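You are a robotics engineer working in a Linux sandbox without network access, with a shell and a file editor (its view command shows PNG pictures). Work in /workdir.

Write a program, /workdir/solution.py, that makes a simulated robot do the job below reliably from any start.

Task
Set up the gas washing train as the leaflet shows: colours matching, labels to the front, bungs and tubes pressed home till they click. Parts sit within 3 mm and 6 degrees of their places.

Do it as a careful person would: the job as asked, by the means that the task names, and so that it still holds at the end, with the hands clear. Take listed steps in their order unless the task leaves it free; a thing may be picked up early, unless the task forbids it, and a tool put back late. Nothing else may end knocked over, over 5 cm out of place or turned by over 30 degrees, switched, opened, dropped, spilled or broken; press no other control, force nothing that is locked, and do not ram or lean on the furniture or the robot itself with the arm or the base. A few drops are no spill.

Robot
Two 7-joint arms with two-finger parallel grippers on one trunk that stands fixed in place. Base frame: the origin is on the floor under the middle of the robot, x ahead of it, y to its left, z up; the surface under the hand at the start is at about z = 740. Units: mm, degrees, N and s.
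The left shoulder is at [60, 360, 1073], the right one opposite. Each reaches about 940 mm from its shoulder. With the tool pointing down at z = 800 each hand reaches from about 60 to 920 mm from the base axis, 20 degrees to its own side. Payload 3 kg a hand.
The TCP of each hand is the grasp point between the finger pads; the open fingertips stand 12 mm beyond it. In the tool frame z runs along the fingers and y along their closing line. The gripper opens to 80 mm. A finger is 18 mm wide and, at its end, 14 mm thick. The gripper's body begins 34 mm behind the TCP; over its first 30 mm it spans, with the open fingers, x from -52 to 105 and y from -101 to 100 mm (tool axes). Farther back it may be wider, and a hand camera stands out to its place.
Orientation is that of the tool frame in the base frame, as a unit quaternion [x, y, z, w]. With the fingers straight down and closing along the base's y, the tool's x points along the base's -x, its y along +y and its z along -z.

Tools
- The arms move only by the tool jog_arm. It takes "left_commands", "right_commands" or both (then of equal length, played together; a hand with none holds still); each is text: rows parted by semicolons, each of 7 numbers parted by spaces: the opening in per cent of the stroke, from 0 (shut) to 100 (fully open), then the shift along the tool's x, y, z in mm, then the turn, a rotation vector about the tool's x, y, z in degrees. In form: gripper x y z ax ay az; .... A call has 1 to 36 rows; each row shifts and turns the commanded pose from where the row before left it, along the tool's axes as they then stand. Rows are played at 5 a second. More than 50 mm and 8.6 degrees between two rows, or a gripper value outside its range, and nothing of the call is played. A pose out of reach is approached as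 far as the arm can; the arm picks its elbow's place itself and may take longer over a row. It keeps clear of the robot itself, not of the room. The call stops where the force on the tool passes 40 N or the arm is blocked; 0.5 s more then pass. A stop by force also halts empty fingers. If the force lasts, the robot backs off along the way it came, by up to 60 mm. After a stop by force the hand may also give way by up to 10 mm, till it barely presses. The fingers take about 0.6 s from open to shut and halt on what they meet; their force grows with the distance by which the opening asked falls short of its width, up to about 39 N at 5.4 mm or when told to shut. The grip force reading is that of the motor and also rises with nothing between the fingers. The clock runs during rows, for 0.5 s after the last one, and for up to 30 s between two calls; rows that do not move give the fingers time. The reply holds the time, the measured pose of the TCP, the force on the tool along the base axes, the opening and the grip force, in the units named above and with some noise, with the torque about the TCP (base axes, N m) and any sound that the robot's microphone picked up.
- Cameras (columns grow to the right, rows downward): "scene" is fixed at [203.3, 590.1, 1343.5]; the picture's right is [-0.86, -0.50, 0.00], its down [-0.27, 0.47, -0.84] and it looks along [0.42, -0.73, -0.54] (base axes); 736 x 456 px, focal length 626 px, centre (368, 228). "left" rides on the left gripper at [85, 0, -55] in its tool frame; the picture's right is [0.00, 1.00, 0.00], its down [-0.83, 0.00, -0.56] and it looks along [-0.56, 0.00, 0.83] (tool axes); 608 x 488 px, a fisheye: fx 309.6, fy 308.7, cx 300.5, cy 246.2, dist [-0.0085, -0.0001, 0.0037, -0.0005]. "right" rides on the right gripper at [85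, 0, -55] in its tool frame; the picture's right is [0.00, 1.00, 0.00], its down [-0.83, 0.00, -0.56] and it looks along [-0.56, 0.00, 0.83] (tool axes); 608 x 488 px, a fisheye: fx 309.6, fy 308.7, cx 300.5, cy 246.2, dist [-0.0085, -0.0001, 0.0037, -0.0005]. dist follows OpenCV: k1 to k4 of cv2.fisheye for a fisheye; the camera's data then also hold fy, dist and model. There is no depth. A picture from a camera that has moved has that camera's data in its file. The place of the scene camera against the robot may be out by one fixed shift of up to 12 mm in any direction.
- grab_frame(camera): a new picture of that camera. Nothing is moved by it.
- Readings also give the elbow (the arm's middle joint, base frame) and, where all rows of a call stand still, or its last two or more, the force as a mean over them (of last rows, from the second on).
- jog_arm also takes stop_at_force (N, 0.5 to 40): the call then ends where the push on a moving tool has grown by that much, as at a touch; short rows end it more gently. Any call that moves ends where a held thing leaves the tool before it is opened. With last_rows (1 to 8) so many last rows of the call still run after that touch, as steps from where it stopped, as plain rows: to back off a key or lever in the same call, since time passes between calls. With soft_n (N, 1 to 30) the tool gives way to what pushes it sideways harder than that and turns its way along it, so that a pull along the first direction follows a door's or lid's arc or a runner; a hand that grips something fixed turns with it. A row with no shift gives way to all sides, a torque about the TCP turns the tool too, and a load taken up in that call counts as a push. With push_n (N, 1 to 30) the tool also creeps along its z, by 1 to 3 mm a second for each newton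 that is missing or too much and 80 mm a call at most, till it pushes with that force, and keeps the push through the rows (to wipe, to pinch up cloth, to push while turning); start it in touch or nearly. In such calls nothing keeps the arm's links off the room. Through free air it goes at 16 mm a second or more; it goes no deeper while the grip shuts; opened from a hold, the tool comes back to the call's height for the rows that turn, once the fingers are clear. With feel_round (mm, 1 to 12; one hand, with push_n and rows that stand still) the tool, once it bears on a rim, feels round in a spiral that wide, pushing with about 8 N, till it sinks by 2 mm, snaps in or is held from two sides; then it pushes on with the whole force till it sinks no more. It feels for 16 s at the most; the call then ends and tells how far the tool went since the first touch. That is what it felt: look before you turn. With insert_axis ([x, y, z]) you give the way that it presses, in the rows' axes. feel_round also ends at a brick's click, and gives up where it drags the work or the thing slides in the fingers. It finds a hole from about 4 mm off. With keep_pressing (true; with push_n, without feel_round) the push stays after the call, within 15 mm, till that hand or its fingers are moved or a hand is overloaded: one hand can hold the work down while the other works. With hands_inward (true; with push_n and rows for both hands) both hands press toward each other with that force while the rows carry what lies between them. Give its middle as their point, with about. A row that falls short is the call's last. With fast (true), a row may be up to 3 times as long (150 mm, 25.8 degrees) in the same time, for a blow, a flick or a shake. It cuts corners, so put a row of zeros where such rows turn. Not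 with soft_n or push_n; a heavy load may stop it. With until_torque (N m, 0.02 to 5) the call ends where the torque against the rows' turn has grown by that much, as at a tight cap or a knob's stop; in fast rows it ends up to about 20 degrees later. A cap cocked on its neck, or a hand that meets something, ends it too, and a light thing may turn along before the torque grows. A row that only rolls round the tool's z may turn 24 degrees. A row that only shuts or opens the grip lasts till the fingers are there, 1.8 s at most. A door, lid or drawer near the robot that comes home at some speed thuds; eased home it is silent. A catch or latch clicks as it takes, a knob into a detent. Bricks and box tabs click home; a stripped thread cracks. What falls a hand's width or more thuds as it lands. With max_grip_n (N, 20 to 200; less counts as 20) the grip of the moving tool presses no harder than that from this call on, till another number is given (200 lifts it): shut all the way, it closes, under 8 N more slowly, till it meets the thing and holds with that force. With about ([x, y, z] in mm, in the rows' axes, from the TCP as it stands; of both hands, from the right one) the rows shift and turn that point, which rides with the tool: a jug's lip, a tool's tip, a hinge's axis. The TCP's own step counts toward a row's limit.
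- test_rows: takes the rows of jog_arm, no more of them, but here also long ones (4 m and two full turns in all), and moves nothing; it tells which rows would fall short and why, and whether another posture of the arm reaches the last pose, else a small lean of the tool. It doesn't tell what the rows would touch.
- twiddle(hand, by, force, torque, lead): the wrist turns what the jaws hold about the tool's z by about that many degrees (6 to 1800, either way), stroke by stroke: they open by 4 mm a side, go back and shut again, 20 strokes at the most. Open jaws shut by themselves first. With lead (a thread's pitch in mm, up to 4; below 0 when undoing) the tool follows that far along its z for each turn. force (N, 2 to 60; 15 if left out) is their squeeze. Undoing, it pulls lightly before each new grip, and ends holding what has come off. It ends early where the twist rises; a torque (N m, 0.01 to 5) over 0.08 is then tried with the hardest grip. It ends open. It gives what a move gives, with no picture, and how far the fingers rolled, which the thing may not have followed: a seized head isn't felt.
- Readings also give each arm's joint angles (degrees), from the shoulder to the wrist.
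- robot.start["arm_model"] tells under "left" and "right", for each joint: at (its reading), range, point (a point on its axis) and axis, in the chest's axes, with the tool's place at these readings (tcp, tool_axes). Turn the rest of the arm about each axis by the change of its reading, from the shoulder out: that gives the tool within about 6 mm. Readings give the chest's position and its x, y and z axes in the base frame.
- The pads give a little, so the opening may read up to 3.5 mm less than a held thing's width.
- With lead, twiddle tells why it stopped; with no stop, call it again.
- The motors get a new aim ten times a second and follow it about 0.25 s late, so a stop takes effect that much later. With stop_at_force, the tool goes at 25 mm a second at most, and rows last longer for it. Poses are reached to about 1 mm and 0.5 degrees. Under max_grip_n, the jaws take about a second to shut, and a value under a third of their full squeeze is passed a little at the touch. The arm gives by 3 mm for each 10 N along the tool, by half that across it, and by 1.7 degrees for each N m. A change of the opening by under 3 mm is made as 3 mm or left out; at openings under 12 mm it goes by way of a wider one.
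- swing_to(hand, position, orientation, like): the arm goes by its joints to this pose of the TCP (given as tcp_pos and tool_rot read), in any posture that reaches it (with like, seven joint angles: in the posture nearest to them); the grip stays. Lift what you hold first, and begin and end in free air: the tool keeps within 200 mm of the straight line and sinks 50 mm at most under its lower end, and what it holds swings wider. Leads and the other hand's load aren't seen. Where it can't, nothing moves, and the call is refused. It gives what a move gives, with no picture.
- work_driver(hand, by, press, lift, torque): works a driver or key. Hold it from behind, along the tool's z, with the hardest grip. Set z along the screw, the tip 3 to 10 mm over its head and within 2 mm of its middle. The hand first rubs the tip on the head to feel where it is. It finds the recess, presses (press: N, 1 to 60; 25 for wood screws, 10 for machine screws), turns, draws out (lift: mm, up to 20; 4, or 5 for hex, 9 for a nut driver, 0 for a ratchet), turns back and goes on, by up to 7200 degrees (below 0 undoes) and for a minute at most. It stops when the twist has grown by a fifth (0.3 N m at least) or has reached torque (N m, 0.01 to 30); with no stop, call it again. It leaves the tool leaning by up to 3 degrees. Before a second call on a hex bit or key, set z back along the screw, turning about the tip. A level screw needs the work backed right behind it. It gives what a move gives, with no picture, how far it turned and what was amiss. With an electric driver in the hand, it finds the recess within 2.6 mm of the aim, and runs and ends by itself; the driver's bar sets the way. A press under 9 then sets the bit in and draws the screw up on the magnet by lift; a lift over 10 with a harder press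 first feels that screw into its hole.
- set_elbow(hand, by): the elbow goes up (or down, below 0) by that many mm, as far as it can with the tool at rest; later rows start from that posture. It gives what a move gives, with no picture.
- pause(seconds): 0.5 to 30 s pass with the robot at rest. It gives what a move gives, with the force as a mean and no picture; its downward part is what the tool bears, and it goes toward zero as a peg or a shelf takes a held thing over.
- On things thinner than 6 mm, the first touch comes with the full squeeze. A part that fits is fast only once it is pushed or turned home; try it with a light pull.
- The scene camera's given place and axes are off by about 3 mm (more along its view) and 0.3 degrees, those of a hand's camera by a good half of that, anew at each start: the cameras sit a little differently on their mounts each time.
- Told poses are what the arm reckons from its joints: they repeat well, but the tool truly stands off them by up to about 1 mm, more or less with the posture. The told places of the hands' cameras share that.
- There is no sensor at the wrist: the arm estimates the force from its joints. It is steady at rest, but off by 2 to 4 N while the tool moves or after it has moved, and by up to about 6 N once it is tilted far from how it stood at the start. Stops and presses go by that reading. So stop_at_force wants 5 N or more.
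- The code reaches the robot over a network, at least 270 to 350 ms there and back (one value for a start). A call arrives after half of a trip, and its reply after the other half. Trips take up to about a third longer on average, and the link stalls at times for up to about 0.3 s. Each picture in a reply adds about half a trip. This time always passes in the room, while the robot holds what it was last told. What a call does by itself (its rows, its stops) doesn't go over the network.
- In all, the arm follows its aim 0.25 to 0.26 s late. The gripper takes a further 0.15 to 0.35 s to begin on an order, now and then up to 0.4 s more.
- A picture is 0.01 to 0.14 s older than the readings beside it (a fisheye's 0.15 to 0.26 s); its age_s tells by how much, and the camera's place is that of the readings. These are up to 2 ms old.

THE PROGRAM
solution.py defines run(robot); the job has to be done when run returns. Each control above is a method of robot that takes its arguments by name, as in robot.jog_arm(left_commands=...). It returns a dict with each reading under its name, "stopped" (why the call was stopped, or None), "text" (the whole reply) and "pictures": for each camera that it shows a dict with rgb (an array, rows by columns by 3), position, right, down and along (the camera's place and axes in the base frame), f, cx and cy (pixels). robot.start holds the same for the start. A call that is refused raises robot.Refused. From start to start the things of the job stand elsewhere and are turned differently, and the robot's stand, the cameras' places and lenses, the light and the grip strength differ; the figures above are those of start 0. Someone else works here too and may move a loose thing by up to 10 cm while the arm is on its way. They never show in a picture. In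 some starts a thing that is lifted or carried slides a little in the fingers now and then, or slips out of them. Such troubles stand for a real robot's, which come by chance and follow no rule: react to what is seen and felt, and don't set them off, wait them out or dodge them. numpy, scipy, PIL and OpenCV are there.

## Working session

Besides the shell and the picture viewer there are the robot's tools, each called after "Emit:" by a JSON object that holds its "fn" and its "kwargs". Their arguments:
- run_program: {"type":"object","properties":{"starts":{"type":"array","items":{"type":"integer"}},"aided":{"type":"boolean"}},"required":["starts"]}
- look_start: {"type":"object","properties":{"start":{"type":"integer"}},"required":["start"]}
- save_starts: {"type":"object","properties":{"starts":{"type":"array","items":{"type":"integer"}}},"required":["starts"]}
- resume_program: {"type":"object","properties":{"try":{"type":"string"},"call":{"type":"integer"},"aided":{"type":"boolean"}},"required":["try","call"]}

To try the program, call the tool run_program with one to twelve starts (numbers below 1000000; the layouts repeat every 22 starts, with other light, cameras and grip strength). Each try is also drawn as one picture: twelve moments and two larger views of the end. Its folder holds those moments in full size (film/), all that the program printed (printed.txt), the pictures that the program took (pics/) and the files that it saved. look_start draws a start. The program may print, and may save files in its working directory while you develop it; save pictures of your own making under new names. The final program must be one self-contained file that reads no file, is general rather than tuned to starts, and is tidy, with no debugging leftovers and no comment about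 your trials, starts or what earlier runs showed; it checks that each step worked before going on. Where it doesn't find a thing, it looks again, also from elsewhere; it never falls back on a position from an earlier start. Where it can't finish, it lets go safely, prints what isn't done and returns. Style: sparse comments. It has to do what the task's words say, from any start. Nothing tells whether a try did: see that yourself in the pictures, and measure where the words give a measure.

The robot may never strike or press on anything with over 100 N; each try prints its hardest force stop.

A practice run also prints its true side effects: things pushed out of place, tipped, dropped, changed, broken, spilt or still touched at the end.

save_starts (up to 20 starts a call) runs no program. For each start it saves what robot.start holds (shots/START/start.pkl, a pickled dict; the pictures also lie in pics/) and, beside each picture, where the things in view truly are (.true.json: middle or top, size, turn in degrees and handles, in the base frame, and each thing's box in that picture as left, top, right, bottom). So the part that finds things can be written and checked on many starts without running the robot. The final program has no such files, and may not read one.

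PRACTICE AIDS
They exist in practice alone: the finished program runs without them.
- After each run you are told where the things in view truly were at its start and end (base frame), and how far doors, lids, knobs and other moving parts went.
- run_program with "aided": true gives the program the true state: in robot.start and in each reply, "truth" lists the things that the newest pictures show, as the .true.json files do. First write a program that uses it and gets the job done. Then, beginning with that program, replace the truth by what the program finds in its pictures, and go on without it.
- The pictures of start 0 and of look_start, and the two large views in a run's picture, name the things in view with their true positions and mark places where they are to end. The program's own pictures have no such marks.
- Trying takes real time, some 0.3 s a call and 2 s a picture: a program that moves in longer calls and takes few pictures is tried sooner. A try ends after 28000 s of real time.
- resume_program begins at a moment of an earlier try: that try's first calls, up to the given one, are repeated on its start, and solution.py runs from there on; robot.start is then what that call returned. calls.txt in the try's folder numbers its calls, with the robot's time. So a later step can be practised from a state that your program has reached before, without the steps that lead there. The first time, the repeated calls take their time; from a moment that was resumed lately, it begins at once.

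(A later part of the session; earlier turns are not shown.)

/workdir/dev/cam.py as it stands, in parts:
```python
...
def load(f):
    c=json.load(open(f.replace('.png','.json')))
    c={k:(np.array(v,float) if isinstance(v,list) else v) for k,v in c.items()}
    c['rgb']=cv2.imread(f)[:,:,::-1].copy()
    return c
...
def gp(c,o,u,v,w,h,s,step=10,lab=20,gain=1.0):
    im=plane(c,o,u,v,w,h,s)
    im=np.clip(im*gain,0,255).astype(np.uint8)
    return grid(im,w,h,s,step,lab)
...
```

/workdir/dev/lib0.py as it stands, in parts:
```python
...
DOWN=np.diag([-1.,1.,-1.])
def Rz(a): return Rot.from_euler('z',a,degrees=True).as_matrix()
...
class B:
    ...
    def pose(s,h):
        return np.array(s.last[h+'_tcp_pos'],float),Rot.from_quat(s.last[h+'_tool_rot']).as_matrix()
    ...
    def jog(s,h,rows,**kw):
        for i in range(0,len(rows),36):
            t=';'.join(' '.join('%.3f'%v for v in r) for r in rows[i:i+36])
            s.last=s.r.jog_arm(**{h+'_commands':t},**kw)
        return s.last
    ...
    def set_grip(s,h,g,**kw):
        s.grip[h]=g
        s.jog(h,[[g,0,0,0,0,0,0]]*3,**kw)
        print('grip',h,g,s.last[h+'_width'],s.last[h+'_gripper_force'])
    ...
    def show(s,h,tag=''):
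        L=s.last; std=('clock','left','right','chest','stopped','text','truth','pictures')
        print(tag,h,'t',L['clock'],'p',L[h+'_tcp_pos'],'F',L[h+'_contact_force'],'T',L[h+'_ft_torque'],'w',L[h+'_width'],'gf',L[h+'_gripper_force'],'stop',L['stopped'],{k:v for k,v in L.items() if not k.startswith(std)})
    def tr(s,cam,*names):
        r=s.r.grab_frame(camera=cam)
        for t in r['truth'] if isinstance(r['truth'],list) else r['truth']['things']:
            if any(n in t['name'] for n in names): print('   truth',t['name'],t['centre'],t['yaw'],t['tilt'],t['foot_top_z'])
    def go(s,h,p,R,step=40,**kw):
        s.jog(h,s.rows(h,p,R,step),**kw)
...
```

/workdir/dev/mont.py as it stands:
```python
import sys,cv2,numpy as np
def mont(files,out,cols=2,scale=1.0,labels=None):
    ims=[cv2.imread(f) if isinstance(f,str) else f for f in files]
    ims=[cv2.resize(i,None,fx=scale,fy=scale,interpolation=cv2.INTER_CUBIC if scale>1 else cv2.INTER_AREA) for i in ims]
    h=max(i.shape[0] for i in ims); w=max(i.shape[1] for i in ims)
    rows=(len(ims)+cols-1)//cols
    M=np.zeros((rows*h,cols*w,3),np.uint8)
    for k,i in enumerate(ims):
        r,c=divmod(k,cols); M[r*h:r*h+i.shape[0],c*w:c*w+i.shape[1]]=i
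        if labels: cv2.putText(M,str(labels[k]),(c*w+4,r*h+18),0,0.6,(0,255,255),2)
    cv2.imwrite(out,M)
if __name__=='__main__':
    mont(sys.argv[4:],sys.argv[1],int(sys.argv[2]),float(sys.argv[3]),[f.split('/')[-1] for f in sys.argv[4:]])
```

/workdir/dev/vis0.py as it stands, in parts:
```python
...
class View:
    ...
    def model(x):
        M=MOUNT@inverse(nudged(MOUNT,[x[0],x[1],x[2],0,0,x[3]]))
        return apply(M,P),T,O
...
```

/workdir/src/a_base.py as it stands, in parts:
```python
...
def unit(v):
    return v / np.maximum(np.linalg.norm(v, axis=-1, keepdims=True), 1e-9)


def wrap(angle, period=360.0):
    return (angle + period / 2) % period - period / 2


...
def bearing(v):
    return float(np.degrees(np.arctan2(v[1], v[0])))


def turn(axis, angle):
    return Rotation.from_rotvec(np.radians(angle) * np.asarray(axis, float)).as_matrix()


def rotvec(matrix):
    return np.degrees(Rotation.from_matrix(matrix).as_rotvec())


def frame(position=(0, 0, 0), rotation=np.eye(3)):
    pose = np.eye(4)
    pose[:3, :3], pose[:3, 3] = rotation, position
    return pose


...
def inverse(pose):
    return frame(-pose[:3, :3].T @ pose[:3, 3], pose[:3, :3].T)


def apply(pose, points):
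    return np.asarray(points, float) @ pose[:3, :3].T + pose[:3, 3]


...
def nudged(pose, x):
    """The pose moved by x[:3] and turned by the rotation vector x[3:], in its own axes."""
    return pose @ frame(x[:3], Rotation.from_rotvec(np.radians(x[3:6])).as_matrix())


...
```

```bash
cd /workdir
cat > dev/e5.py <<'E'
def run(robot):
    b=B(robot)
    def shot(c,tag):
        p=robot.grab_frame(camera=c)['pictures'][c]; pickle.dump(p,open(tag+'.pkl','wb'))
    def press(h,name,n=14,d=1.5):
        for i in range(n):
            b.jog(h,[[0,0,0,d,0,0,0],[0,0,0,0,0,0,0],[0,0,0,0,0,0,0]]); b.show(h,'push'); 
            if b.last['stopped'] or b.last.get('heard'): break
        b.tr(h,name)
    b.go('left',[550,400,1000],DOWN)
    h='right'
    for xy,yaw,gy,py,name in (((730,-306),35,60,10,'blue b'),((596,-203),-156,-60,-80,'yellow b')):
        R=Rz(gy)@DOWN; b.grip[h]=75
        b.go(h,[*xy,900],R); b.go(h,[*xy,830],R); b.go(h,[*xy,768],R,stop_at_force=10)
        b.set_grip(h,0); b.show(h,'grip'); b.go(h,[*xy,900],R); R=Rz(gy+(-90-yaw+180)%360-180)@DOWN
        b.go(h,[585,py,900],R); b.go(h,[585.3,py+.3,865],R); b.tr(h,name)
        b.go(h,[585.3,py+.3,830],R,step=3,stop_at_force=6); b.show(h,'touch')
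        b.jog(h,[[0,0,0,0,0,0,0]]*15,push_n=28); b.show(h,'push_n');b.tr(h,name)
        b.set_grip(h,70); p,_=b.pose(h); b.go(h,p+[0,0,80],R); b.tr(h,name)
    b.go('right',[550,-300,1000],DOWN)
    for h,xy,py,name in (('left',(768,96),49.5,'blue l'),('right',(737,-71),-40.5,'yellow l')):
        R=Rz(80)@DOWN; b.grip[h]=50
        b.go(h,[*xy,950],R); b.go(h,[*xy,900],R); shot(h,name[0]+'0'); b.go(h,[*xy,858],R,stop_at_force=10); shot(h,name[0]+'1')
        b.set_grip(h,0); b.show(h,'grip'); b.go(h,[*xy,950],R,step=10); b.show(h,'lift'); b.tr(h,name); R=Rz(90)@DOWN
        b.go(h,[*xy,985],R); b.go(h,[585,py,985],R); b.go(h,[585.3,py+.3,962],R); b.tr(h,name); shot(h,name[0]+'2'); b.show(h,'over')
        b.go(h,[585.3,py+.3,865],R,step=4,stop_at_force=6); b.show(h,'touch'); b.tr(h,name); shot(h,name[0]+'3')
        press(h,name)
        b.set_grip(h,50); p,_=b.pose(h); b.go(h,p+[0,0,80],R); b.tr(h,name)
        b.go(h,[550,350 if h=='left' else -300,1000],DOWN)
    h='left'; name='drying'; xy=(782,175); R=Rz(-10)@DOWN
    b.go(h,[*xy,960],R); shot(h,'d0'); b.go(h,[*xy,885],R,stop_at_force=10); shot(h,'d1')
    b.set_grip(h,0); b.show(h,'grip'); b.go(h,[*xy,985],R,step=10); b.show(h,'lift'); b.tr(h,name)
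    b.go(h,[585,-91,985],R); b.go(h,[585.3,-90.7,942],R); b.tr(h,name); shot(h,'d2')
    b.go(h,[585.3,-90.7,895],R,step=4,stop_at_force=6); b.show(h,'touch'); b.tr(h,name)
    press(h,name)
    b.set_grip(h,50); p,_=b.pose(h); b.go(h,p+[0,0,80],R); b.tr(h,name)
    b.go(h,[550,350,1000],DOWN)
E
cat dev/lib0.py dev/e5.py > solution.py
```

```text
(no output)
```

Emit:
{"fn": "resume_program", "kwargs": {"try": "runs/007_start12", "call": 92, "aided": true}}

```text
start 12: the program ran to its end; ended at 340 s after 124 calls; force stops 0; side effects: none; picture: runs/008_start12/film.png
truly, at the start (base frame, mm): generator bottle middle [575.0, -290.0, 782.0], turned -107.0 degrees; wash bottle middle [438.0, 206.0, 782.0], turned 82.0 degrees; trap bottle middle [496.0, 32.0, 782.0], turned 52.0 degrees; red bung middle [626.0, 234.0, 753.0], turned -85.0 degrees; blue bung middle [730.0, -306.0, 753.0], turned 35.0 degrees; yellow bung middle [596.0, -203.0, 753.0], turned -156.0 degrees; blue link tube middle [768.0, 96.0, 805.0], turned -100.0 degrees; yellow link tube middle [737.0, -71.0, 805.0], turned -100.0 degrees; thistle funnel middle [724.0, 210.0, 749.0], turned -9.0 degrees; drying tube middle [782.0, 175.0, 848.0], turned -100.0 degrees; tubing rack middle [756.0, 32.0, 783.0], turned -100.0 degrees; chloride ball middle [661.0, 450.0, 772.0], turned -90.0 degrees; sodium ball middle [599.0, 450.0, 763.0], turned -90.0 degrees; thumb nut middle [760.0, 446.0, 755.0], turned 90.0 degrees; leaflet middle [958.0, 88.0, 873.0], turned -89.0 degrees; chloride ball middle [599.0, 510.0, 772.0], turned -90.0 degrees
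truly, at the end (base frame, mm): generator bottle middle [586.0, 100.0, 788.0], turned -90.0 degrees; wash bottle middle [585.0, 10.0, 788.0], turned -89.0 degrees; trap bottle middle [585.0, -80.0, 788.0], turned -91.0 degrees; red bung middle [586.0, 100.0, 831.0], turned -90.0 degrees; blue bung middle [585.0, 10.0, 831.0], turned -89.0 degrees; yellow bung middle [585.0, -80.0, 831.0], turned -91.0 degrees; blue link tube middle [586.0, 50.0, 824.0], turned -90.0 degrees; yellow link tube middle [585.0, -40.0, 824.0], turned -90.0 degrees; thistle funnel middle [724.0, 210.0, 749.0], turned -9.0 degrees; drying tube middle [585.0, -91.0, 866.0], turned -100.0 degrees; chloride ball middle [661.0, 450.0, 772.0], turned -90.0 degrees; peg board middle [630.0, 510.0, 751.0], turned -90.0 degrees; thumb nut middle [760.0, 446.0, 755.0], turned 90.0 degrees; cover plate middle [760.0, 510.0, 760.0], turned -90.0 degrees; parts board middle [760.0, 510.0, 748.0], turned -90.0 degrees; thumb nut middle [760.0, 574.0, 755.0], turned 90.0 degrees
ht t 285.9 p [586.3, -39.7, 893.4] F [0.8, -1.9, 0.3] T [-0.19, -0.07, 0.09] w 10.5 gf 43.0 stop None {}
push right t 287.3 p [585.9, -40.2, 892.0] F [0.6, -1.8, 0.9] T [-0.08, -0.16, 0.12] w 10.5 gf 42.6 stop None {}
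push right t 288.7 p [586.1, -40.2, 890.5] F [1.3, -1.3, 2.2] T [-0.18, -0.05, 0.14] w 10.5 gf 43.5 stop None {}
push right t 290.2 p [586.1, -39.7, 888.6] F [0.0, -2.0, 0.4] T [-0.15, -0.13, 0.15] w 10.5 gf 43.3 stop None {}
push right t 291.6 p [586.2, -40.3, 887.8] F [0.6, -1.3, 1.6] T [-0.12, -0.13, 0.14] w 10.5 gf 43.2 stop None {}
push right t 293.1 p [586.0, -39.8, 886.2] F [0.5, -1.9, 1.8] T [-0.19, -0.07, 0.15] w 10.5 gf 43.2 stop None {}
push right t 294.5 p [585.8, -40.1, 883.9] F [-0.4, -1.2, 0.3] T [-0.14, -0.25, 0.07] w 10.5 gf 43.3 stop None {}
   truth yellow link tube [586.0, -39.0, 831.0] -90.0 1 [773.0, 888.0]
grip right 50 40.3 0.1
   truth yellow link tube [586.0, -40.0, 824.0] -90.0 1 [766.0, 881.0]
grip left 0 17.1 43.2
grip left t 310.9 p [782.5, 174.4, 885.2] F [0.3, -1.2, -0.2] T [0.02, 0.25, -0.04] w 17.1 gf 43.2 stop None {}
lift left t 313.8 p [782.0, 175.7, 985.0] F [0.0, -0.2, -2.1] T [-0.26, -0.04, 0.02] w 17.1 gf 42.7 stop None {}
   truth drying tube [781.0, 176.0, 948.0] -100.0 0 [895.0, 1000.0]
   truth drying tube [583.0, -91.0, 904.0] -100.0 0 [852.0, 957.0]
touch left t 322.5 p [586.5, -90.8, 904.7] F [-0.1, 0.2, 0.7] T [-0.08, 0.04, 0.06] w 17.1 gf 42.8 stop stopped in row 12 (left hand): the force on the tool changed by as much as was asked; the commanded pose now lies on the row's line, as far along as the tool got {}
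   truth drying tube [585.0, -91.0, 867.0] -100.0 0 [815.0, 919.0]
push left t 324.5 p [586.2, -91.1, 904.6] F [1.2, 1.5, 3.2] T [-0.08, 0.11, -0.01] w 17.1 gf 43.3 stop None {}
push left t 325.9 p [586.0, -90.9, 904.6] F [2.1, 1.7, 5.2] T [-0.17, 0.15, -0.04] w 17.1 gf 43.1 stop None {}
push left t 327.4 p [586.3, -91.1, 904.5] F [0.3, 2.1, 6.2] T [-0.11, 0.22, -0.1] w 17.1 gf 43.3 stop None {}
push left t 328.8 p [586.2, -91.2, 904.4] F [0.8, 2.3, 9.4] T [-0.1, 0.18, -0.1] w 17.1 gf 43.7 stop None {}
push left t 330.3 p [586.0, -91.4, 904.2] F [0.9, 2.8, 10.8] T [-0.1, 0.24, -0.1] w 17.1 gf 43.1 stop None {}
push left t 331.7 p [586.3, -91.6, 903.2] F [-0.4, 2.9, 13.6] T [0.09, 0.22, -0.1] w 17.1 gf 43.1 stop None {'heard': 'snap'}
   truth drying tube [585.0, -91.0, 866.0] -100.0 0 [814.0, 918.0]
grip left 50 40.0 0.0
   truth drying tube [585.0, -91.0, 866.0] -100.0 0 [814.0, 918.0]
```

```bash
cd /workdir; grep -v "^push " runs/008_start12/printed.txt | head -42 | cut -c1-170; grep "^push left" runs/008_start12/printed.txt | head -8 | cut -c1-150;  grep "^push right" runs/008_start12/printed.txt | head -4 | cut -c1-150; python3 -c "
import sys,pickle; sys.path.insert(0,'dev')
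from mont import mont
L=lambda n: pickle.load(open('runs/008_start12/'+n+'.pkl','rb'))['rgb'][:460,:,::-1].copy()
n=['b1','b2','b3','y2','d1','d2']
mont([L(i) for i in n],'view/a.png',3,1.0,n)"
```

```text
grip right 0 33.5 42.5
grip right t 151.9 p [730.6, -305.5, 767.9] F [-0.6, 1.6, -0.8] T [-0.32, -0.26, 0.02] w 33.5 gf 42.5 stop None {}
   truth blue bung [585.0, 9.0, 850.0] -90.0 0 [837.0, 863.0]
touch right t 163.3 p [584.8, 11.0, 847.1] F [-0.7, 0.3, -0.3] T [-0.09, -0.13, 0.15] w 36.9 gf 43.5 stop stopped in row 8 (right hand): the force on the tool changed by 
push_n right t 167.2 p [585.6, 11.5, 845.9] F [-5.7, -4.1, 27.0] T [-0.27, 0.0, 0.15] w 36.9 gf 43.3 stop None {'heard': 'snap'}
   truth blue bung [586.0, 11.0, 831.0] -90.0 0 [818.0, 844.0]
grip right 70 55.8 0.0
   truth blue bung [586.0, 11.0, 831.0] -90.0 0 [818.0, 844.0]
grip right 0 33.8 42.4
grip right t 180.8 p [595.2, -203.2, 768.7] F [1.2, 1.0, -0.7] T [-0.15, 0.03, 0.12] w 33.8 gf 42.4 stop None {}
   truth yellow bung [585.0, -80.0, 849.0] -90.0 1 [836.0, 863.0]
touch right t 189.4 p [585.6, -79.7, 847.7] F [-0.2, 0.1, 0.5] T [-0.22, -0.07, 0.03] w 37.2 gf 43.0 stop stopped in row 9 (right hand): the force on the tool changed by 
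push_n right t 193.2 p [586.4, -78.8, 846.4] F [-8.1, -2.7, 26.2] T [-0.55, -0.12, 0.05] w 37.2 gf 43.0 stop None {'heard': 'snap'}
   truth yellow bung [586.0, -79.0, 831.0] -90.0 1 [818.0, 844.0]
grip right 70 56.1 0.1
   truth yellow bung [585.0, -79.0, 831.0] -90.0 0 [818.0, 844.0]
grip left 0 10.5 42.5
grip left t 210.5 p [768.4, 96.3, 857.6] F [1.0, -1.2, -0.7] T [-0.07, 0.08, 0.04] w 10.5 gf 42.5 stop None {}
lift left t 213.4 p [767.9, 96.3, 949.6] F [0.2, 0.5, -2.6] T [-0.19, 0.24, -0.23] w 10.5 gf 43.3 stop None {}
   truth blue link tube [767.0, 96.0, 897.0] -100.0 1 [840.0, 954.0]
   truth blue link tube [584.0, 48.0, 910.0] -90.0 1 [853.0, 967.0]
over left t 218.0 p [585.2, 49.0, 962.0] F [0.0, -1.0, -0.9] T [-0.09, 0.06, 0.0] w 10.5 gf 42.8 stop None {}
touch left t 220.9 p [585.2, 48.9, 952.5] F [0.8, 0.8, 0.2] T [-0.19, 0.05, 0.09] w 10.5 gf 42.9 stop stopped in row 5 (left hand): the force on the tool changed by as mu
   truth blue link tube [585.0, 48.0, 900.0] -90.0 1 [843.0, 957.0]
   truth blue link tube [584.0, 49.0, 879.0] -90.0 0 [822.0, 936.0]
grip left 50 39.4 0.1
   truth blue link tube [585.0, 49.0, 824.0] -91.0 1 [766.0, 881.0]
grip right 0 10.5 42.6
grip right t 260.5 p [737.1, -71.5, 858.2] F [1.9, 2.3, -0.3] T [-0.55, 0.06, 0.02] w 10.5 gf 42.6 stop None {}
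lift right t 263.3 p [736.2, -71.2, 949.9] F [-0.5, 1.5, -1.2] T [-0.27, -0.24, -0.01] w 10.5 gf 43.2 stop None {}
   truth yellow link tube [737.0, -70.0, 897.0] -100.0 1 [840.0, 955.0]
   truth yellow link tube [586.0, -38.0, 910.0] -90.0 1 [852.0, 967.0]
over right t 268.0 p [586.3, -40.2, 963.5] F [0.0, 0.4, -0.8] T [-0.28, -0.16, -0.08] w 10.5 gf 43.2 stop None {}
touch right t 273.2 p [585.8, -40.4, 905.0] F [0.9, 0.9, 0.8] T [-0.43, 0.04, 0.2] w 10.5 gf 42.6 stop stopped in row 17 (right hand): the force on the tool changed by as
   truth yellow link tube [586.0, -39.0, 852.0] -90.0 1 [794.0, 909.0]
   truth yellow link tube [586.0, -39.0, 831.0] -90.0 1 [773.0, 888.0]
grip right 50 40.3 0.1
   truth yellow link tube [586.0, -40.0, 824.0] -90.0 1 [766.0, 881.0]
grip left 0 17.1 43.2
grip left t 310.9 p [782.5, 174.4, 885.2] F [0.3, -1.2, -0.2] T [0.02, 0.25, -0.04] w 17.1 gf 43.2 stop None {}
lift left t 313.8 p [782.0, 175.7, 985.0] F [0.0, -0.2, -2.1] T [-0.26, -0.04, 0.02] w 17.1 gf 42.7 stop None {}
   truth drying tube [781.0, 176.0, 948.0] -100.0 0 [895.0, 1000.0]
push left t 223.4 p [585.4, 49.0, 951.0] F [0.9, 0.3, 2.0] T [-0.14, -0.05, 0.06] w 10.5 gf 43.1 stop None {}
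push left t 224.9 p [585.4, 49.1, 949.3] F [0.8, 0.5, 0.0] T [-0.12, 0.03, 0.0] w 10.5 gf 43.1 stop None {}
push left t 226.3 p [585.6, 49.2, 947.5] F [1.3, 0.1, -0.6] T [-0.11, 0.07, 0.02] w 10.5 gf 43.5 stop None {}
push left t 227.8 p [585.5, 48.3, 946.2] F [0.9, 0.0, -0.5] T [-0.22, 0.12, -0.02] w 10.5 gf 42.9 stop None {}
push left t 229.2 p [585.0, 48.7, 944.6] F [1.1, -1.7, -1.0] T [0.0, 0.13, 0.06] w 10.5 gf 43.2 stop None {}
push left t 230.7 p [585.3, 49.1, 943.7] F [1.5, -0.9, 0.7] T [-0.09, 0.1, 0.06] w 10.5 gf 42.8 stop None {}
push left t 232.1 p [585.3, 48.9, 941.3] F [-0.4, 1.1, -0.6] T [-0.26, -0.12, 0.06] w 10.5 gf 42.9 stop None {}
push left t 233.6 p [585.4, 48.9, 940.3] F [-0.5, 1.4, 0.3] T [-0.28, -0.16, 0.06] w 10.5 gf 43.3 stop None {}
push right t 275.7 p [586.1, -39.9, 905.0] F [-0.1, -1.0, 2.9] T [-0.33, 0.0, 0.21] w 10.5 gf 42.9 stop None {}
push right t 277.2 p [586.1, -40.1, 903.7] F [-0.1, -1.7, 4.3] T [-0.29, 0.05, 0.22] w 10.5 gf 43.2 stop None {}
push right t 278.6 p [586.3, -40.1, 903.3] F [-1.2, -2.8, 5.6] T [-0.25, 0.01, 0.19] w 10.5 gf 42.3 stop None {}
push right t 280.0 p [586.0, -40.0, 898.7] F [-0.9, -0.3, -0.4] T [-0.24, -0.15, 0.17] w 10.5 gf 42.7 stop None {}
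```

View /workdir/view/a.png

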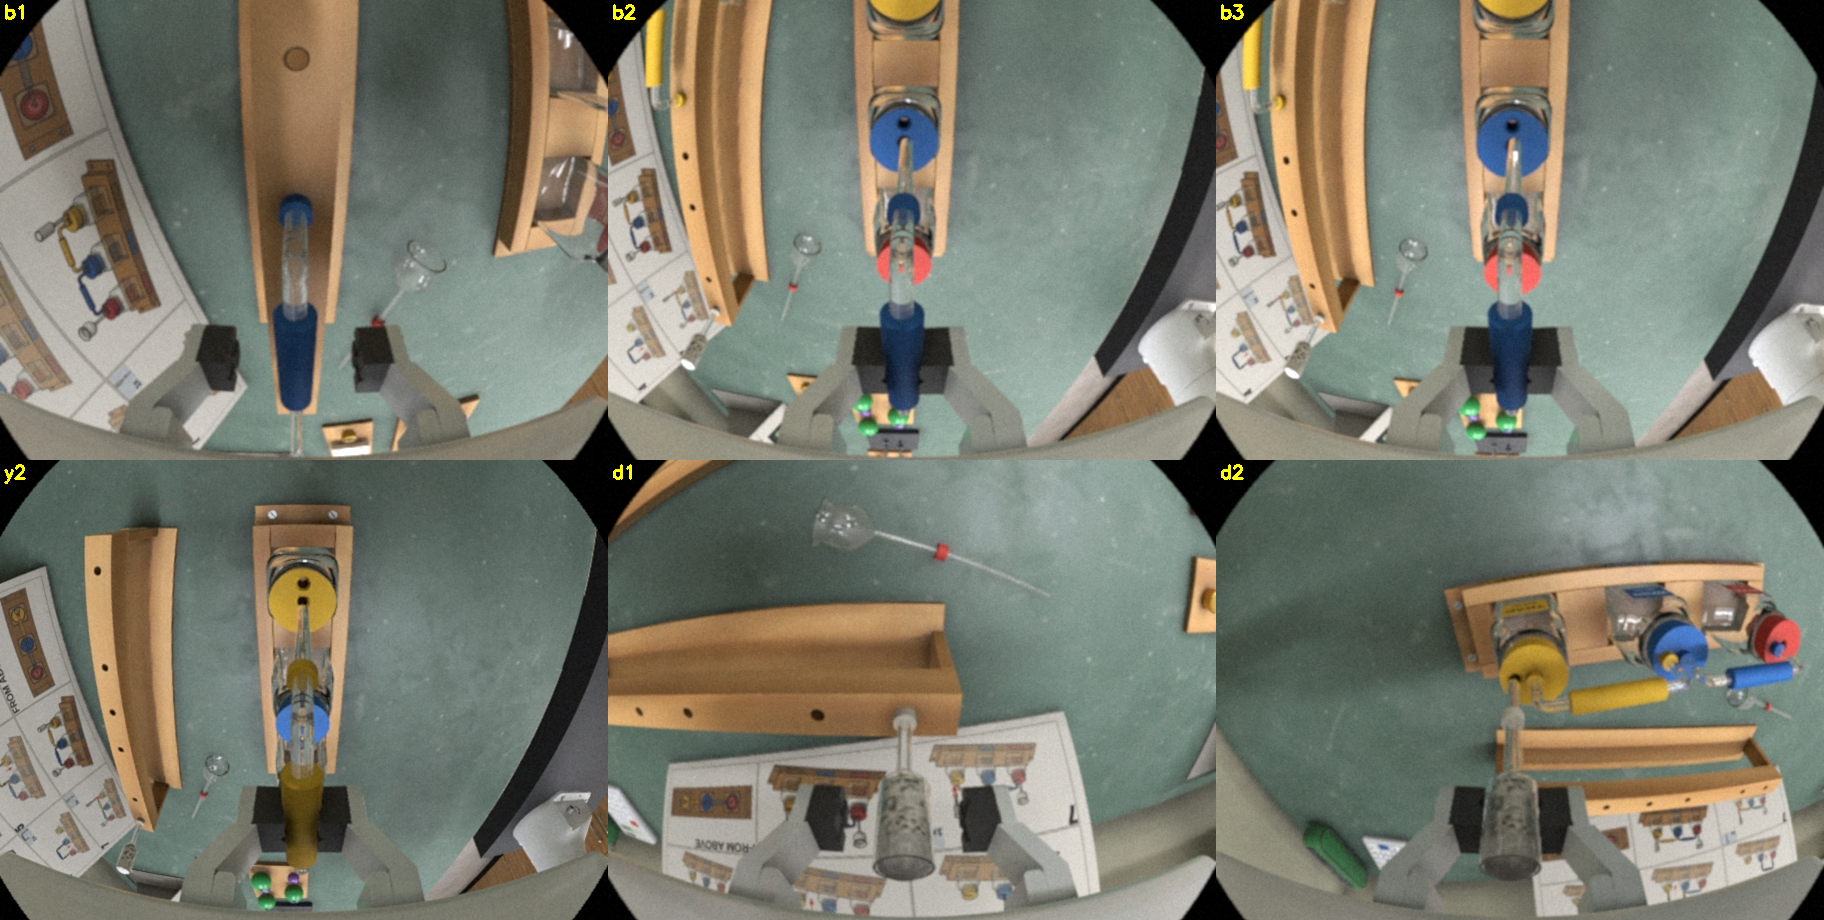

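```bash
cd /workdir
python3 -c "
import sys; sys.path.insert(0,'dev')
from cam import *
from mont import mont
ims=[];lab=[]
for s in (7,13,17,19,20,16):
    c=load(f'shots/{s}/pics/000_right.png')
    ims.append(gp(c,[700,-300,740],[0,-1,0],[-1,0,0],800,800,0.75,50,100)[:,:,::-1]); lab.append(s)
mont(ims,'view/a.png',3,1,lab)
"
```

```text
(no output)
```

View /workdir/view/a.png

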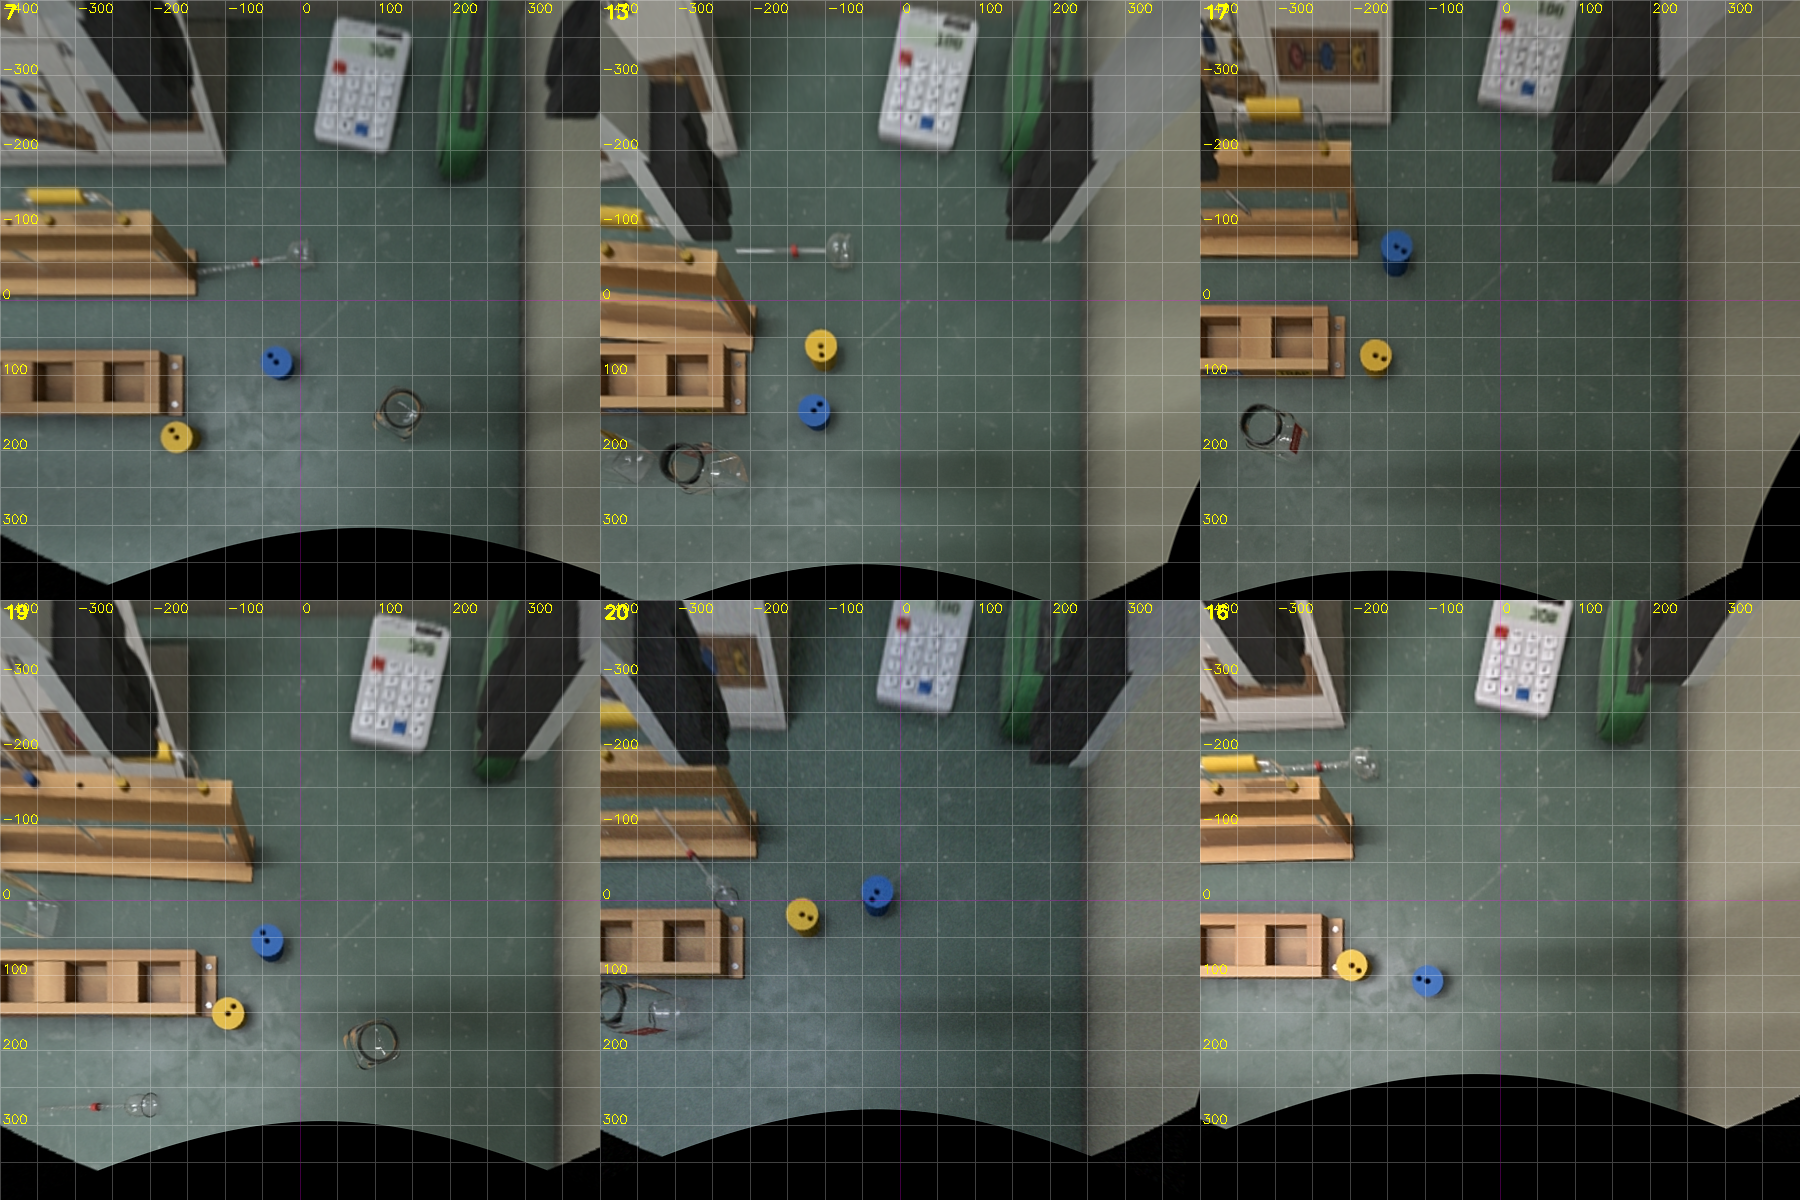

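```bash
cd /workdir
cat > src/b_camera.py <<'E'


# ---------------------------------------------------------------- pictures

DOWN = np.diag([-1.0, 1.0, -1.0])
MOUNT = frame((85, 0, -55), turn(Y, -34.18) @ np.array([Y, -X, Z]).T)
TABLE_RGB = np.array([84.0, 104.0, 94.0])


def told_pose(picture):
    u, _, vt = np.linalg.svd(np.array([picture["right"], picture["down"], picture["along"]], float).T)
    return frame(picture["position"], u @ vt)


def sample(image, pixels):
    flat = np.asarray(pixels, np.float32).reshape(-1, 2)
    flat = np.pad(flat, ((0, -len(flat) % 256), (0, 0))).reshape(-1, 256, 2)
    values = cv2.remap(image, flat, None, cv2.INTER_LINEAR, borderMode=cv2.BORDER_REPLICATE)
    values = values.reshape((-1,) + image.shape[2:])[:int(np.prod(pixels.shape[:-1]))]
    return values.reshape(pixels.shape[:-1] + image.shape[2:])


class View:
    """A hand camera's picture with the camera's pose."""

    def __init__(self, picture, pose, opening=80.0, balance=np.ones(3), hand=None):
        self.rgb = (picture["rgb"] * balance).astype(np.float32)
        self.pose, self.eye, self.opening, self.hand = pose, pose[:3, 3], opening, hand
        self.focal = np.array([picture["f"], picture["fy"]])
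        self.centre = np.array([picture["cx"], picture["cy"]]) - 0.5
        self.dist = np.asarray(picture["dist"], float)
        self.free = self.free_mask()
        self.channels = {}

    def stretch(self, angle):
        k, a = self.dist, angle * angle
        return 1 + a * (k[0] + a * (k[1] + a * (k[2] + a * k[3])))

    def pixels(self, d):
        r = np.hypot(d[..., 0], d[..., 1]) + 1e-9
        angle = np.minimum(np.arctan2(r, d[..., 2]), 1.6)
        return self.centre + self.focal * d[..., :2] * (angle * self.stretch(angle) / r)[..., None]

    def project(self, points):
        return self.pixels((np.asarray(points, float) - self.eye) @ self.pose[:3, :3])

    def rays(self, pixels):
        xy = (np.asarray(pixels, float) - self.centre) / self.focal
        r = np.linalg.norm(xy, axis=-1, keepdims=True) + 1e-9
        angle = r / self.stretch(r / self.stretch(r))
        return np.concatenate([xy / r * np.sin(angle), np.cos(angle)], -1) @ self.pose[:3, :3].T

    def on_level(self, pixels, z):
        d = self.rays(pixels)
        return self.eye + d * ((z - self.eye[2]) / np.minimum(d[..., 2], -1e-3))[..., None]

    def free_mask(self):
        """The pixels that show the room and not the gripper or the lens's dark corners."""
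        h, w = self.rgb.shape[:2]
        mask = np.zeros((h, w), np.uint8)
        cv2.circle(mask, tuple(int(c) for c in self.centre), 318, 1, -1)
        to_camera = inverse(MOUNT)
        edge = [(19, y, -31) for y in np.linspace(-130, 130, 15)]
        body = np.vstack([self.pixels(apply(to_camera, edge)), [(w, h), (0, h)]])
        cv2.fillPoly(mask, [body.astype(np.int32)], 0)
        for side in (-1, 1):
            for rings in (((-4.5, 15.5, 12.5), (-4.5, 16, -7)), ((7, 16, -5), (14, 29, -24), (5, 29, -36))):
                corners = [(x, side * (self.opening / 2 + y), z)
                           for *ys, z in rings for y in ys for x in (-11.5, 11.5)]
                hull = cv2.convexHull(self.pixels(apply(to_camera, corners)).astype(np.int32))
                cv2.fillConvexPoly(mask, hull, 0)
        mask[[0, 1, -2, -1]] = 0
        mask[:, [0, 1, -2, -1]] = 0
        return mask.astype(np.float32)

    def shows(self, pixels):
        return sample(self.free, pixels) > 0.99

    def __getitem__(self, name):
        """A channel of the picture: brightness, or how much each pixel has of a colour (0 to 1)."""
        if name not in self.channels:
            self.channels[name] = channel(self.rgb, name).astype(np.float32)
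        return self.channels[name]

    def warp(self, name, points):
        """A channel's values at points of the room, and which of these points are in view."""
        pixels = self.project(points)
        return sample(self.rgb if name == "rgb" else self[name], pixels), self.shows(pixels)


def ramp(value, low, high):
    return np.clip((value - low) / (high - low), 0, 1)


def channel(rgb, name):
    if name == "light":
        return np.log(rgb.mean(2) + 12)
    if name in ("redness", "blueness", "yellowness", "warmth"):
        weights = {"redness": (1, -1, 0), "blueness": (-1, 0, 1), "yellowness": (0.5, 0.5, -1), "warmth": (1, 0, -1)}
        return rgb @ np.float32(weights[name]) / 100
    r, g, b = np.moveaxis(cv2.GaussianBlur(rgb, (0, 0), 0.7) + 6, 2, 0)
    warm, hue = (r - b) / r, (g - b) / np.maximum(r - b, 1)
    if name == "red":
        return ramp((r - g) / r, 0.3, 0.5) * ramp(hue, 0.3, 0.18)
    if name == "blue":
        return ramp((b - r) / b, 0.3, 0.5) * ramp((b - g) / b, 0.08, 0.2)
    if name == "yellow":
        return ramp(warm, 0.45, 0.62) * ramp(hue, 0.6, 0.68) * ramp(hue, 1.1, 0.95)
    if name == "wood":
        return ramp(warm, 0.2, 0.34) * ramp(hue, 0.25, 0.35) * ramp(hue, 0.7, 0.62)
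    if name == "table":
        return ramp((g - r) / g, 0.02, 0.08) * ramp(np.abs(g - b) / g, 0.3, 0.2) * ramp((g - r) / g, 0.5, 0.4)
    raise KeyError(name)


def floor_grid(xs, ys, z):
    return np.stack(np.broadcast_arrays(np.asarray(xs)[:, None], np.asarray(ys)[None, :], z), -1)


# ---------------------------------------------------------------- fitting outlines to edges

def segment(a, b, outward, count, trim=0.12):
    """Points along an edge, its direction, and the direction toward the brighter side."""
    a, b = np.asarray(a, float), np.asarray(b, float)
    points = a + np.linspace(trim, 1 - trim, count)[:, None] * (b - a)
    return np.stack([points, np.tile(unit(b - a), (count, 1)), np.tile(outward, (count, 1))])


def circle(centre, radius, sign, count, start=0.0, end=360.0):
    a = np.radians(np.linspace(start, end, count, endpoint=False) + (end - start) / count / 2)
    radial = np.stack([np.cos(a), np.sin(a), 0 * a], 1)
    return np.stack([np.asarray(centre) + radius * radial, np.cross(Z, radial), sign * radial])


def placed(outline, pose):
    return np.stack([apply(pose, outline[0]), outline[1] @ pose[:3, :3].T, outline[2] @ pose[:3, :3].T])


def find_edges(view, name, outline, reach, floor, masked=True):
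    """For each outline point, the strongest rise of a channel across it, within reach pixels."""
    points, tangent, outward = outline
    at = view.project(points)
    along = unit(view.project(points + 0.2 * tangent) - at)
    normal = np.stack([-along[:, 1], along[:, 0]], 1)
    normal *= np.sign(((view.project(points + 0.2 * outward) - at) * normal).sum(1))[:, None]
    steps = np.arange(-reach - 1, reach + 1.01, 0.5)
    line = at[:, None] + steps[None, :, None] * normal[:, None]
    profile = sum(sample(view[name], line + w * along[:, None]) for w in (-1, 0, 1)) / 3
    slope = 2 * ndimage.gaussian_filter1d(profile, 1.6, axis=1, order=1)
    best = (slope * np.exp(-0.35 * (steps / reach) ** 2))[:, 2:-2].argmax(1) + 2
    low, peak, high = (slope[np.arange(len(at)), best + k] for k in (-1, 0, 1))
    offset = steps[best] + 0.5 * np.clip(0.5 * (low - high) / np.minimum(low - 2 * peak + high, -1e-9), -1, 1)
    seen = view.shows(at) if masked else np.ones(len(at), bool)
    good = seen & (peak > floor) & (peak >= 0.97 * np.maximum(low, high))
    return at + offset[:, None] * normal, normal, good, seen


def fit_outline(views, outlines, start, spread, reaches=(8, 4, 2)):
    """Adjusts the numbers x till outlines(x, view), a list of (channel, floor, outline), lie on edges.

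    Returns x and the share of the points in view that ended on an edge."""
    x, share = np.array(start, float), 0.0
    for reach in reaches:
        found = [[find_edges(v, name, outline, reach, floor, v.hand is not None)
                  for name, floor, outline in outlines(x, v)] for v in views]

        def misfit(x):
            parts = [((view.project(outline[0][good]) - at[good]) * normal[good]).sum(1)
                     for view, edges in zip(views, found)
                     for (_, _, outline), (at, normal, good, _) in zip(outlines(x, view), edges)]
            return np.concatenate(parts + [0.3 * (x - start) / spread])

        result = least_squares(misfit, x, loss="cauchy", f_scale=max(0.4, reach / 5), max_nfev=12)
        seen = sum(edge[3].sum() for edges in found for edge in edges)
        x, share = result.x, (np.abs(result.fun[:-len(x)]) < 0.9).sum() / max(seen, 12)
    return x, share


def calibrate_mount(pictures, opening):
    """The camera's true place on the gripper, from where the black finger pads lie in its pictures."""
    a, b, c, d, e, f = np.array([(8.8, 9.12, 9.72), (8.8, -0.8, 9.39), (8.8, 9.4, -5.43), (8.8, 8.1, -5.83),
                                 (-8.8, 8.42, -5.44), (-8.8, 0.1, -5.47)]) + opening / 2 * Y
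    pad = np.concatenate([segment(a, b, Z, 8, 0.15), segment(a, c, Y, 12, 0.15),
                          segment(d, e, Y, 12, 0.15), segment(e, f, -X, 6, 0.15)], 1)
    pads = np.concatenate([pad, pad * (1, -1, 1)], 1)

    def mount(x):
        return nudged(MOUNT, (x[0], x[1], x[2], 0, 0, x[3]))

    x, share = fit_outline([View(p, MOUNT) for p in pictures],
                           lambda x, _: [("light", 0.04, placed(pads, MOUNT @ inverse(mount(x))))],
                           np.zeros(4), np.array([5, 5, 5, 0.3]), (14, 8, 4, 2))
    return mount(x) if share > 0.6 else MOUNT
E
cat > src/c_arm.py <<'E'


# ---------------------------------------------------------------- arms

def tool_rotation(yaw, tilt=(0.0, 0.0, 0.0)):
    """Fingers down, turned by yaw about the vertical, then tilted by a level rotation vector."""
    return Rotation.from_rotvec(np.radians(tilt)).as_matrix() @ turn(Z, yaw) @ DOWN


def yaw_and_tilt(rotation):
    axis = np.cross(-Z, rotation[:, 2])
    tilt = unit(axis) * np.degrees(np.arctan2(np.linalg.norm(axis), -rotation[2, 2]))
    return bearing(Rotation.from_rotvec(-np.radians(tilt)).as_matrix() @ -rotation[:, 0]), tilt


def between(a, b, step, laps=0):
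    """Poses from a (left out) to b, no farther apart than step, with laps extra whole turns of the wrist."""
    (yaw0, tilt0), (yaw1, tilt1) = yaw_and_tilt(a[:3, :3]), yaw_and_tilt(b[:3, :3])
    spin, shift = wrap(yaw1 - yaw0) + 360 * laps, b[:3, 3] - a[:3, 3]
    count = int(np.ceil(max(np.linalg.norm(shift) / step, (abs(spin) + np.linalg.norm(tilt1 - tilt0)) / 8.0, 1)))
    return [frame(a[:3, 3] + s * shift, tool_rotation(yaw0 + s * spin, tilt0 + s * (tilt1 - tilt0)))
            for s in np.arange(1, count + 1) / count]


class Kinematics:
    def __init__(self, model, chest):
        self.zero = np.array(model["at"])
        self.low, self.high = np.array(model["range"]).T
        self.points = apply(chest, model["point"])
        self.axes = unit(np.array(model["axis"]) @ chest[:3, :3].T)
        self.tool = chest @ frame(model["tcp"], Rotation.from_matrix(np.array(model["tool_axes"]).T).as_matrix())
        self.shoulder = self.points[0]

    def forward(self, q):
        """Tool poses, joint points and joint axes for rows of joint angles."""
        change = np.radians(q - self.zero)
        rotation, origin = np.tile(np.eye(3), (len(q), 1, 1)), np.zeros((len(q), 3))
        points, axes = np.empty((2, len(q), 7, 3))
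        for j, (point, axis) in enumerate(zip(self.points, self.axes)):
            points[:, j], axes[:, j] = origin + rotation @ point, rotation @ axis
            k, a = np.cross(np.eye(3), axis), change[:, j, None, None]
            rotation = rotation @ (np.eye(3) + np.sin(a) * k + (1 - np.cos(a)) * (k @ k))
            origin = points[:, j] - rotation @ point
        poses = np.tile(np.eye(4), (len(q), 1, 1))
        poses[:, :3, :3], poses[:, :3, 3] = rotation @ self.tool[:3, :3], origin + rotation @ self.tool[:3, 3]
        return poses, points, axes

    def seeds(self, poses):
        wrist = poses[:, :3, 3] - 200 * poses[:, :3, 2] - self.shoulder
        q = np.tile([0.0, 25, 0, 105, 0, 50, 0], (len(poses), 1))
        q[:, 0] = np.degrees(np.arctan2(wrist[:, 1], wrist[:, 0])) * self.axes[0, 2]
        now = self.forward(q)[0]
        left = np.einsum("nji,njk->nik", now[:, :3, :3], poses[:, :3, :3])
        spin = np.degrees(np.arctan2(left[:, 1, 0] - left[:, 0, 1], left[:, 0, 0] + left[:, 1, 1]))
        middle = (self.low[6] + self.high[6]) / 2
        q[:, 6] = middle + wrap(spin * np.sign(self.axes[6] @ self.tool[:3, 2]) - middle)
        return q

    def solve(self, poses, q=None, rounds=22):
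        """Joint angles with the elbow up for each pose, and how awkward they are (inf: out of reach)."""
        poses = np.asarray(poses)
        q = self.seeds(poses) if q is None else np.array(q, float)
        low, high = self.low + 5, self.high - 5
        low[3] = 30
        for k in range(rounds + 1):
            now, points, axes = self.forward(q)
            spin = Rotation.from_matrix(poses[:, :3, :3] @ now[:, :3, :3].transpose(0, 2, 1)).as_rotvec()
            error = np.hstack([(poses[:, :3, 3] - now[:, :3, 3]) / 300, spin])
            if k == rounds:
                break
            jac = np.concatenate([np.cross(axes, now[:, None, :3, 3] - points) / 300, axes], 2).transpose(0, 2, 1)
            wish = np.zeros_like(q)
            wish[:, 2] = -0.3 * np.radians(q[:, 2]) * (k < rounds - 4)
            need = error - np.einsum("nij,nj->ni", jac, wish)
            gram = jac @ jac.transpose(0, 2, 1) + 1e-3 * np.eye(6)
            move = wish + np.einsum("nij,ni->nj", jac, np.linalg.solve(gram, need[..., None])[..., 0])
            move /= np.maximum(np.abs(move).max(1, keepdims=True) / 0.35, 1)
            q = np.clip(q + np.degrees(move), low, high)
        margin = np.minimum(q - low, high - q)
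        cost = (ramp(margin, np.array([15, 15, 15, 22, 15, 25, 12]), 0) ** 2).sum(1) + (q[:, 4] / 90) ** 2
        return q, np.where(np.linalg.norm(error, axis=1) < 0.004, cost, np.inf)

    def follows(self, q, path):
        """Whether the arm can go along the path from these joint angles."""
        q = np.array([q], float)
        for pose in path[1::2] + path[-1:]:
            q, cost = self.solve([pose], q, 7)
        return bool(np.isfinite(cost[0]))


class Arm:
    def __init__(self, robot, name, readings):
        self.robot, self.name, self.readings = robot, name, readings
        self.side = 1 if name == "left" else -1
        start = robot.start
        self.kinematics = Kinematics(start["arm_model"][name],
                                     frame(start["chest position"], np.array(start["chest axes"]).T))
        self.aim = self.pose
        self.opening = 80.0 if self.width > 78 else self.width
        self.told_mount = inverse(self.pose) @ told_pose(start["pictures"][name])
        self.mount, self.balance = MOUNT, np.ones(3)
        self.heard = ""

    @property
    def pose(self):
        rotation = Rotation.from_quat(self.readings[self.name + "_tool_rot"]).as_matrix()
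        return frame(self.readings[self.name + "_tcp_pos"], rotation)

    @property
    def width(self):
        return self.readings[self.name + "_width"]

    @property
    def joints(self):
        return np.array(self.readings[self.name + "_joint angles"])

    @property
    def force(self):
        return np.array(self.readings[self.name + "_contact_force"])

    def note(self, reply):
        self.readings.update(reply)
        self.heard += " " + str(reply.get("heard") or "")
        return reply.get("stopped")

    def play(self, path, **options):
        """Moves through the poses, one a row. Returns why the move was stopped, or None."""
        for first in range(0, len(path), 36):
            rows, poses = [], [self.aim] + path[first:first + 36]
            for a, b in zip(poses, poses[1:]):
                step = inverse(a) @ b
                values = [self.opening / 0.8, *step[:3, 3], *rotvec(step[:3, :3])]
                rows.append(" ".join(f"{v:.3f}" for v in values))
            stopped = self.note(self.robot.jog_arm(**{self.name + "_commands": ";".join(rows)}, **options))
            self.track(poses, stopped or "push_n" in options)
            if stopped:
                return stopped
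        return None

    def track(self, poses, cut_short):
        """Keeps the estimate of the commanded pose, from which the next rows start, in step with the arm."""
        now, aim = self.pose, poses[-1]
        distance, angle = gap(now, aim)
        if cut_short or distance > 3 or angle > 1.5:
            nearest = min(poses, key=lambda pose: sum(gap(pose, now)))
            self.aim = frame(now[:3, 3], (nearest if gap(nearest, now)[1] < 1 else now)[:3, :3])
        elif gap(poses[0], aim)[0] > 1:
            error = inverse(aim) @ now
            self.aim = nudged(aim, 0.35 * np.r_[error[:3, 3], rotvec(error[:3, :3])])
        else:
            self.aim = aim

    def move(self, pose, step=35.0, **options):
        return self.play(between(self.aim, pose, step), **options)

    def rest(self, rows=3, **options):
        return self.play([self.aim] * rows, **options)

    def grip(self, opening, **options):
        was_holding = self.opening == 0
        self.opening = float(np.clip(opening, 0, 80))
        self.rest(3, **options)
        if was_holding and gap(self.aim, self.pose)[0] > 1:
            self.aim = frame(self.pose[:3, 3], self.aim[:3, :3])

    def picture(self):
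        return self.robot.grab_frame(camera=self.name)["pictures"][self.name]

    def view(self, picture=None):
        picture = picture or self.picture()
        pose = told_pose(picture) @ inverse(self.told_mount) @ self.mount
        return View(picture, pose, self.width, self.balance, self.name)
E
cat > build <<'E'
#!/bin/bash
cd /workdir
cat src/*.py > solution.py
for f in "$@"; do cat $f >> solution.py; done
python3 -m py_compile solution.py && wc -l solution.py
E
chmod +x build
cat > dev/e6.py <<'E'
import pickle, json
def run(robot):
    readings=dict(robot.start)
    arms={h:Arm(robot,h,readings) for h in HANDS}
    out=[]; truth={}
    def park(a): 
        a.move(frame((370,a.side*340,1050),tool_rotation(0)),45)
    for a in arms.values(): park(a)
    for a in arms.values():
        s=a.side
        for x,y,z,yaw in ((480,330,990,0),(480,90,990,0),(660,70,990,0),(660,330,990,0),(790,290,990,-80),(780,110,990,-130)):
            p=frame((x,s*y,z),tool_rotation(s*yaw))
            st=a.move(p,45)
            r=robot.grab_frame(camera=a.name); pic=r['pictures'][a.name]
            for t in r.get('truth',[]): truth[t['name']]=t
            q,c=a.kinematics.solve([p])
            print(a.name,np.round(gap(p,a.pose),1),st,a.joints,np.round(q[0]),np.round(c,2),np.round(gap(a.kinematics.forward(a.joints[None])[0][0],a.pose),1))
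            out.append((a.name,pic,a.pose,a.width))
        a.move(frame((660,s*330,1030),tool_rotation(0)),45)
        park(a)
    pickle.dump((robot.start,out,truth),open('survey.pkl','wb'))
E
./build dev/e6.py
```

```text
459 solution.py
```

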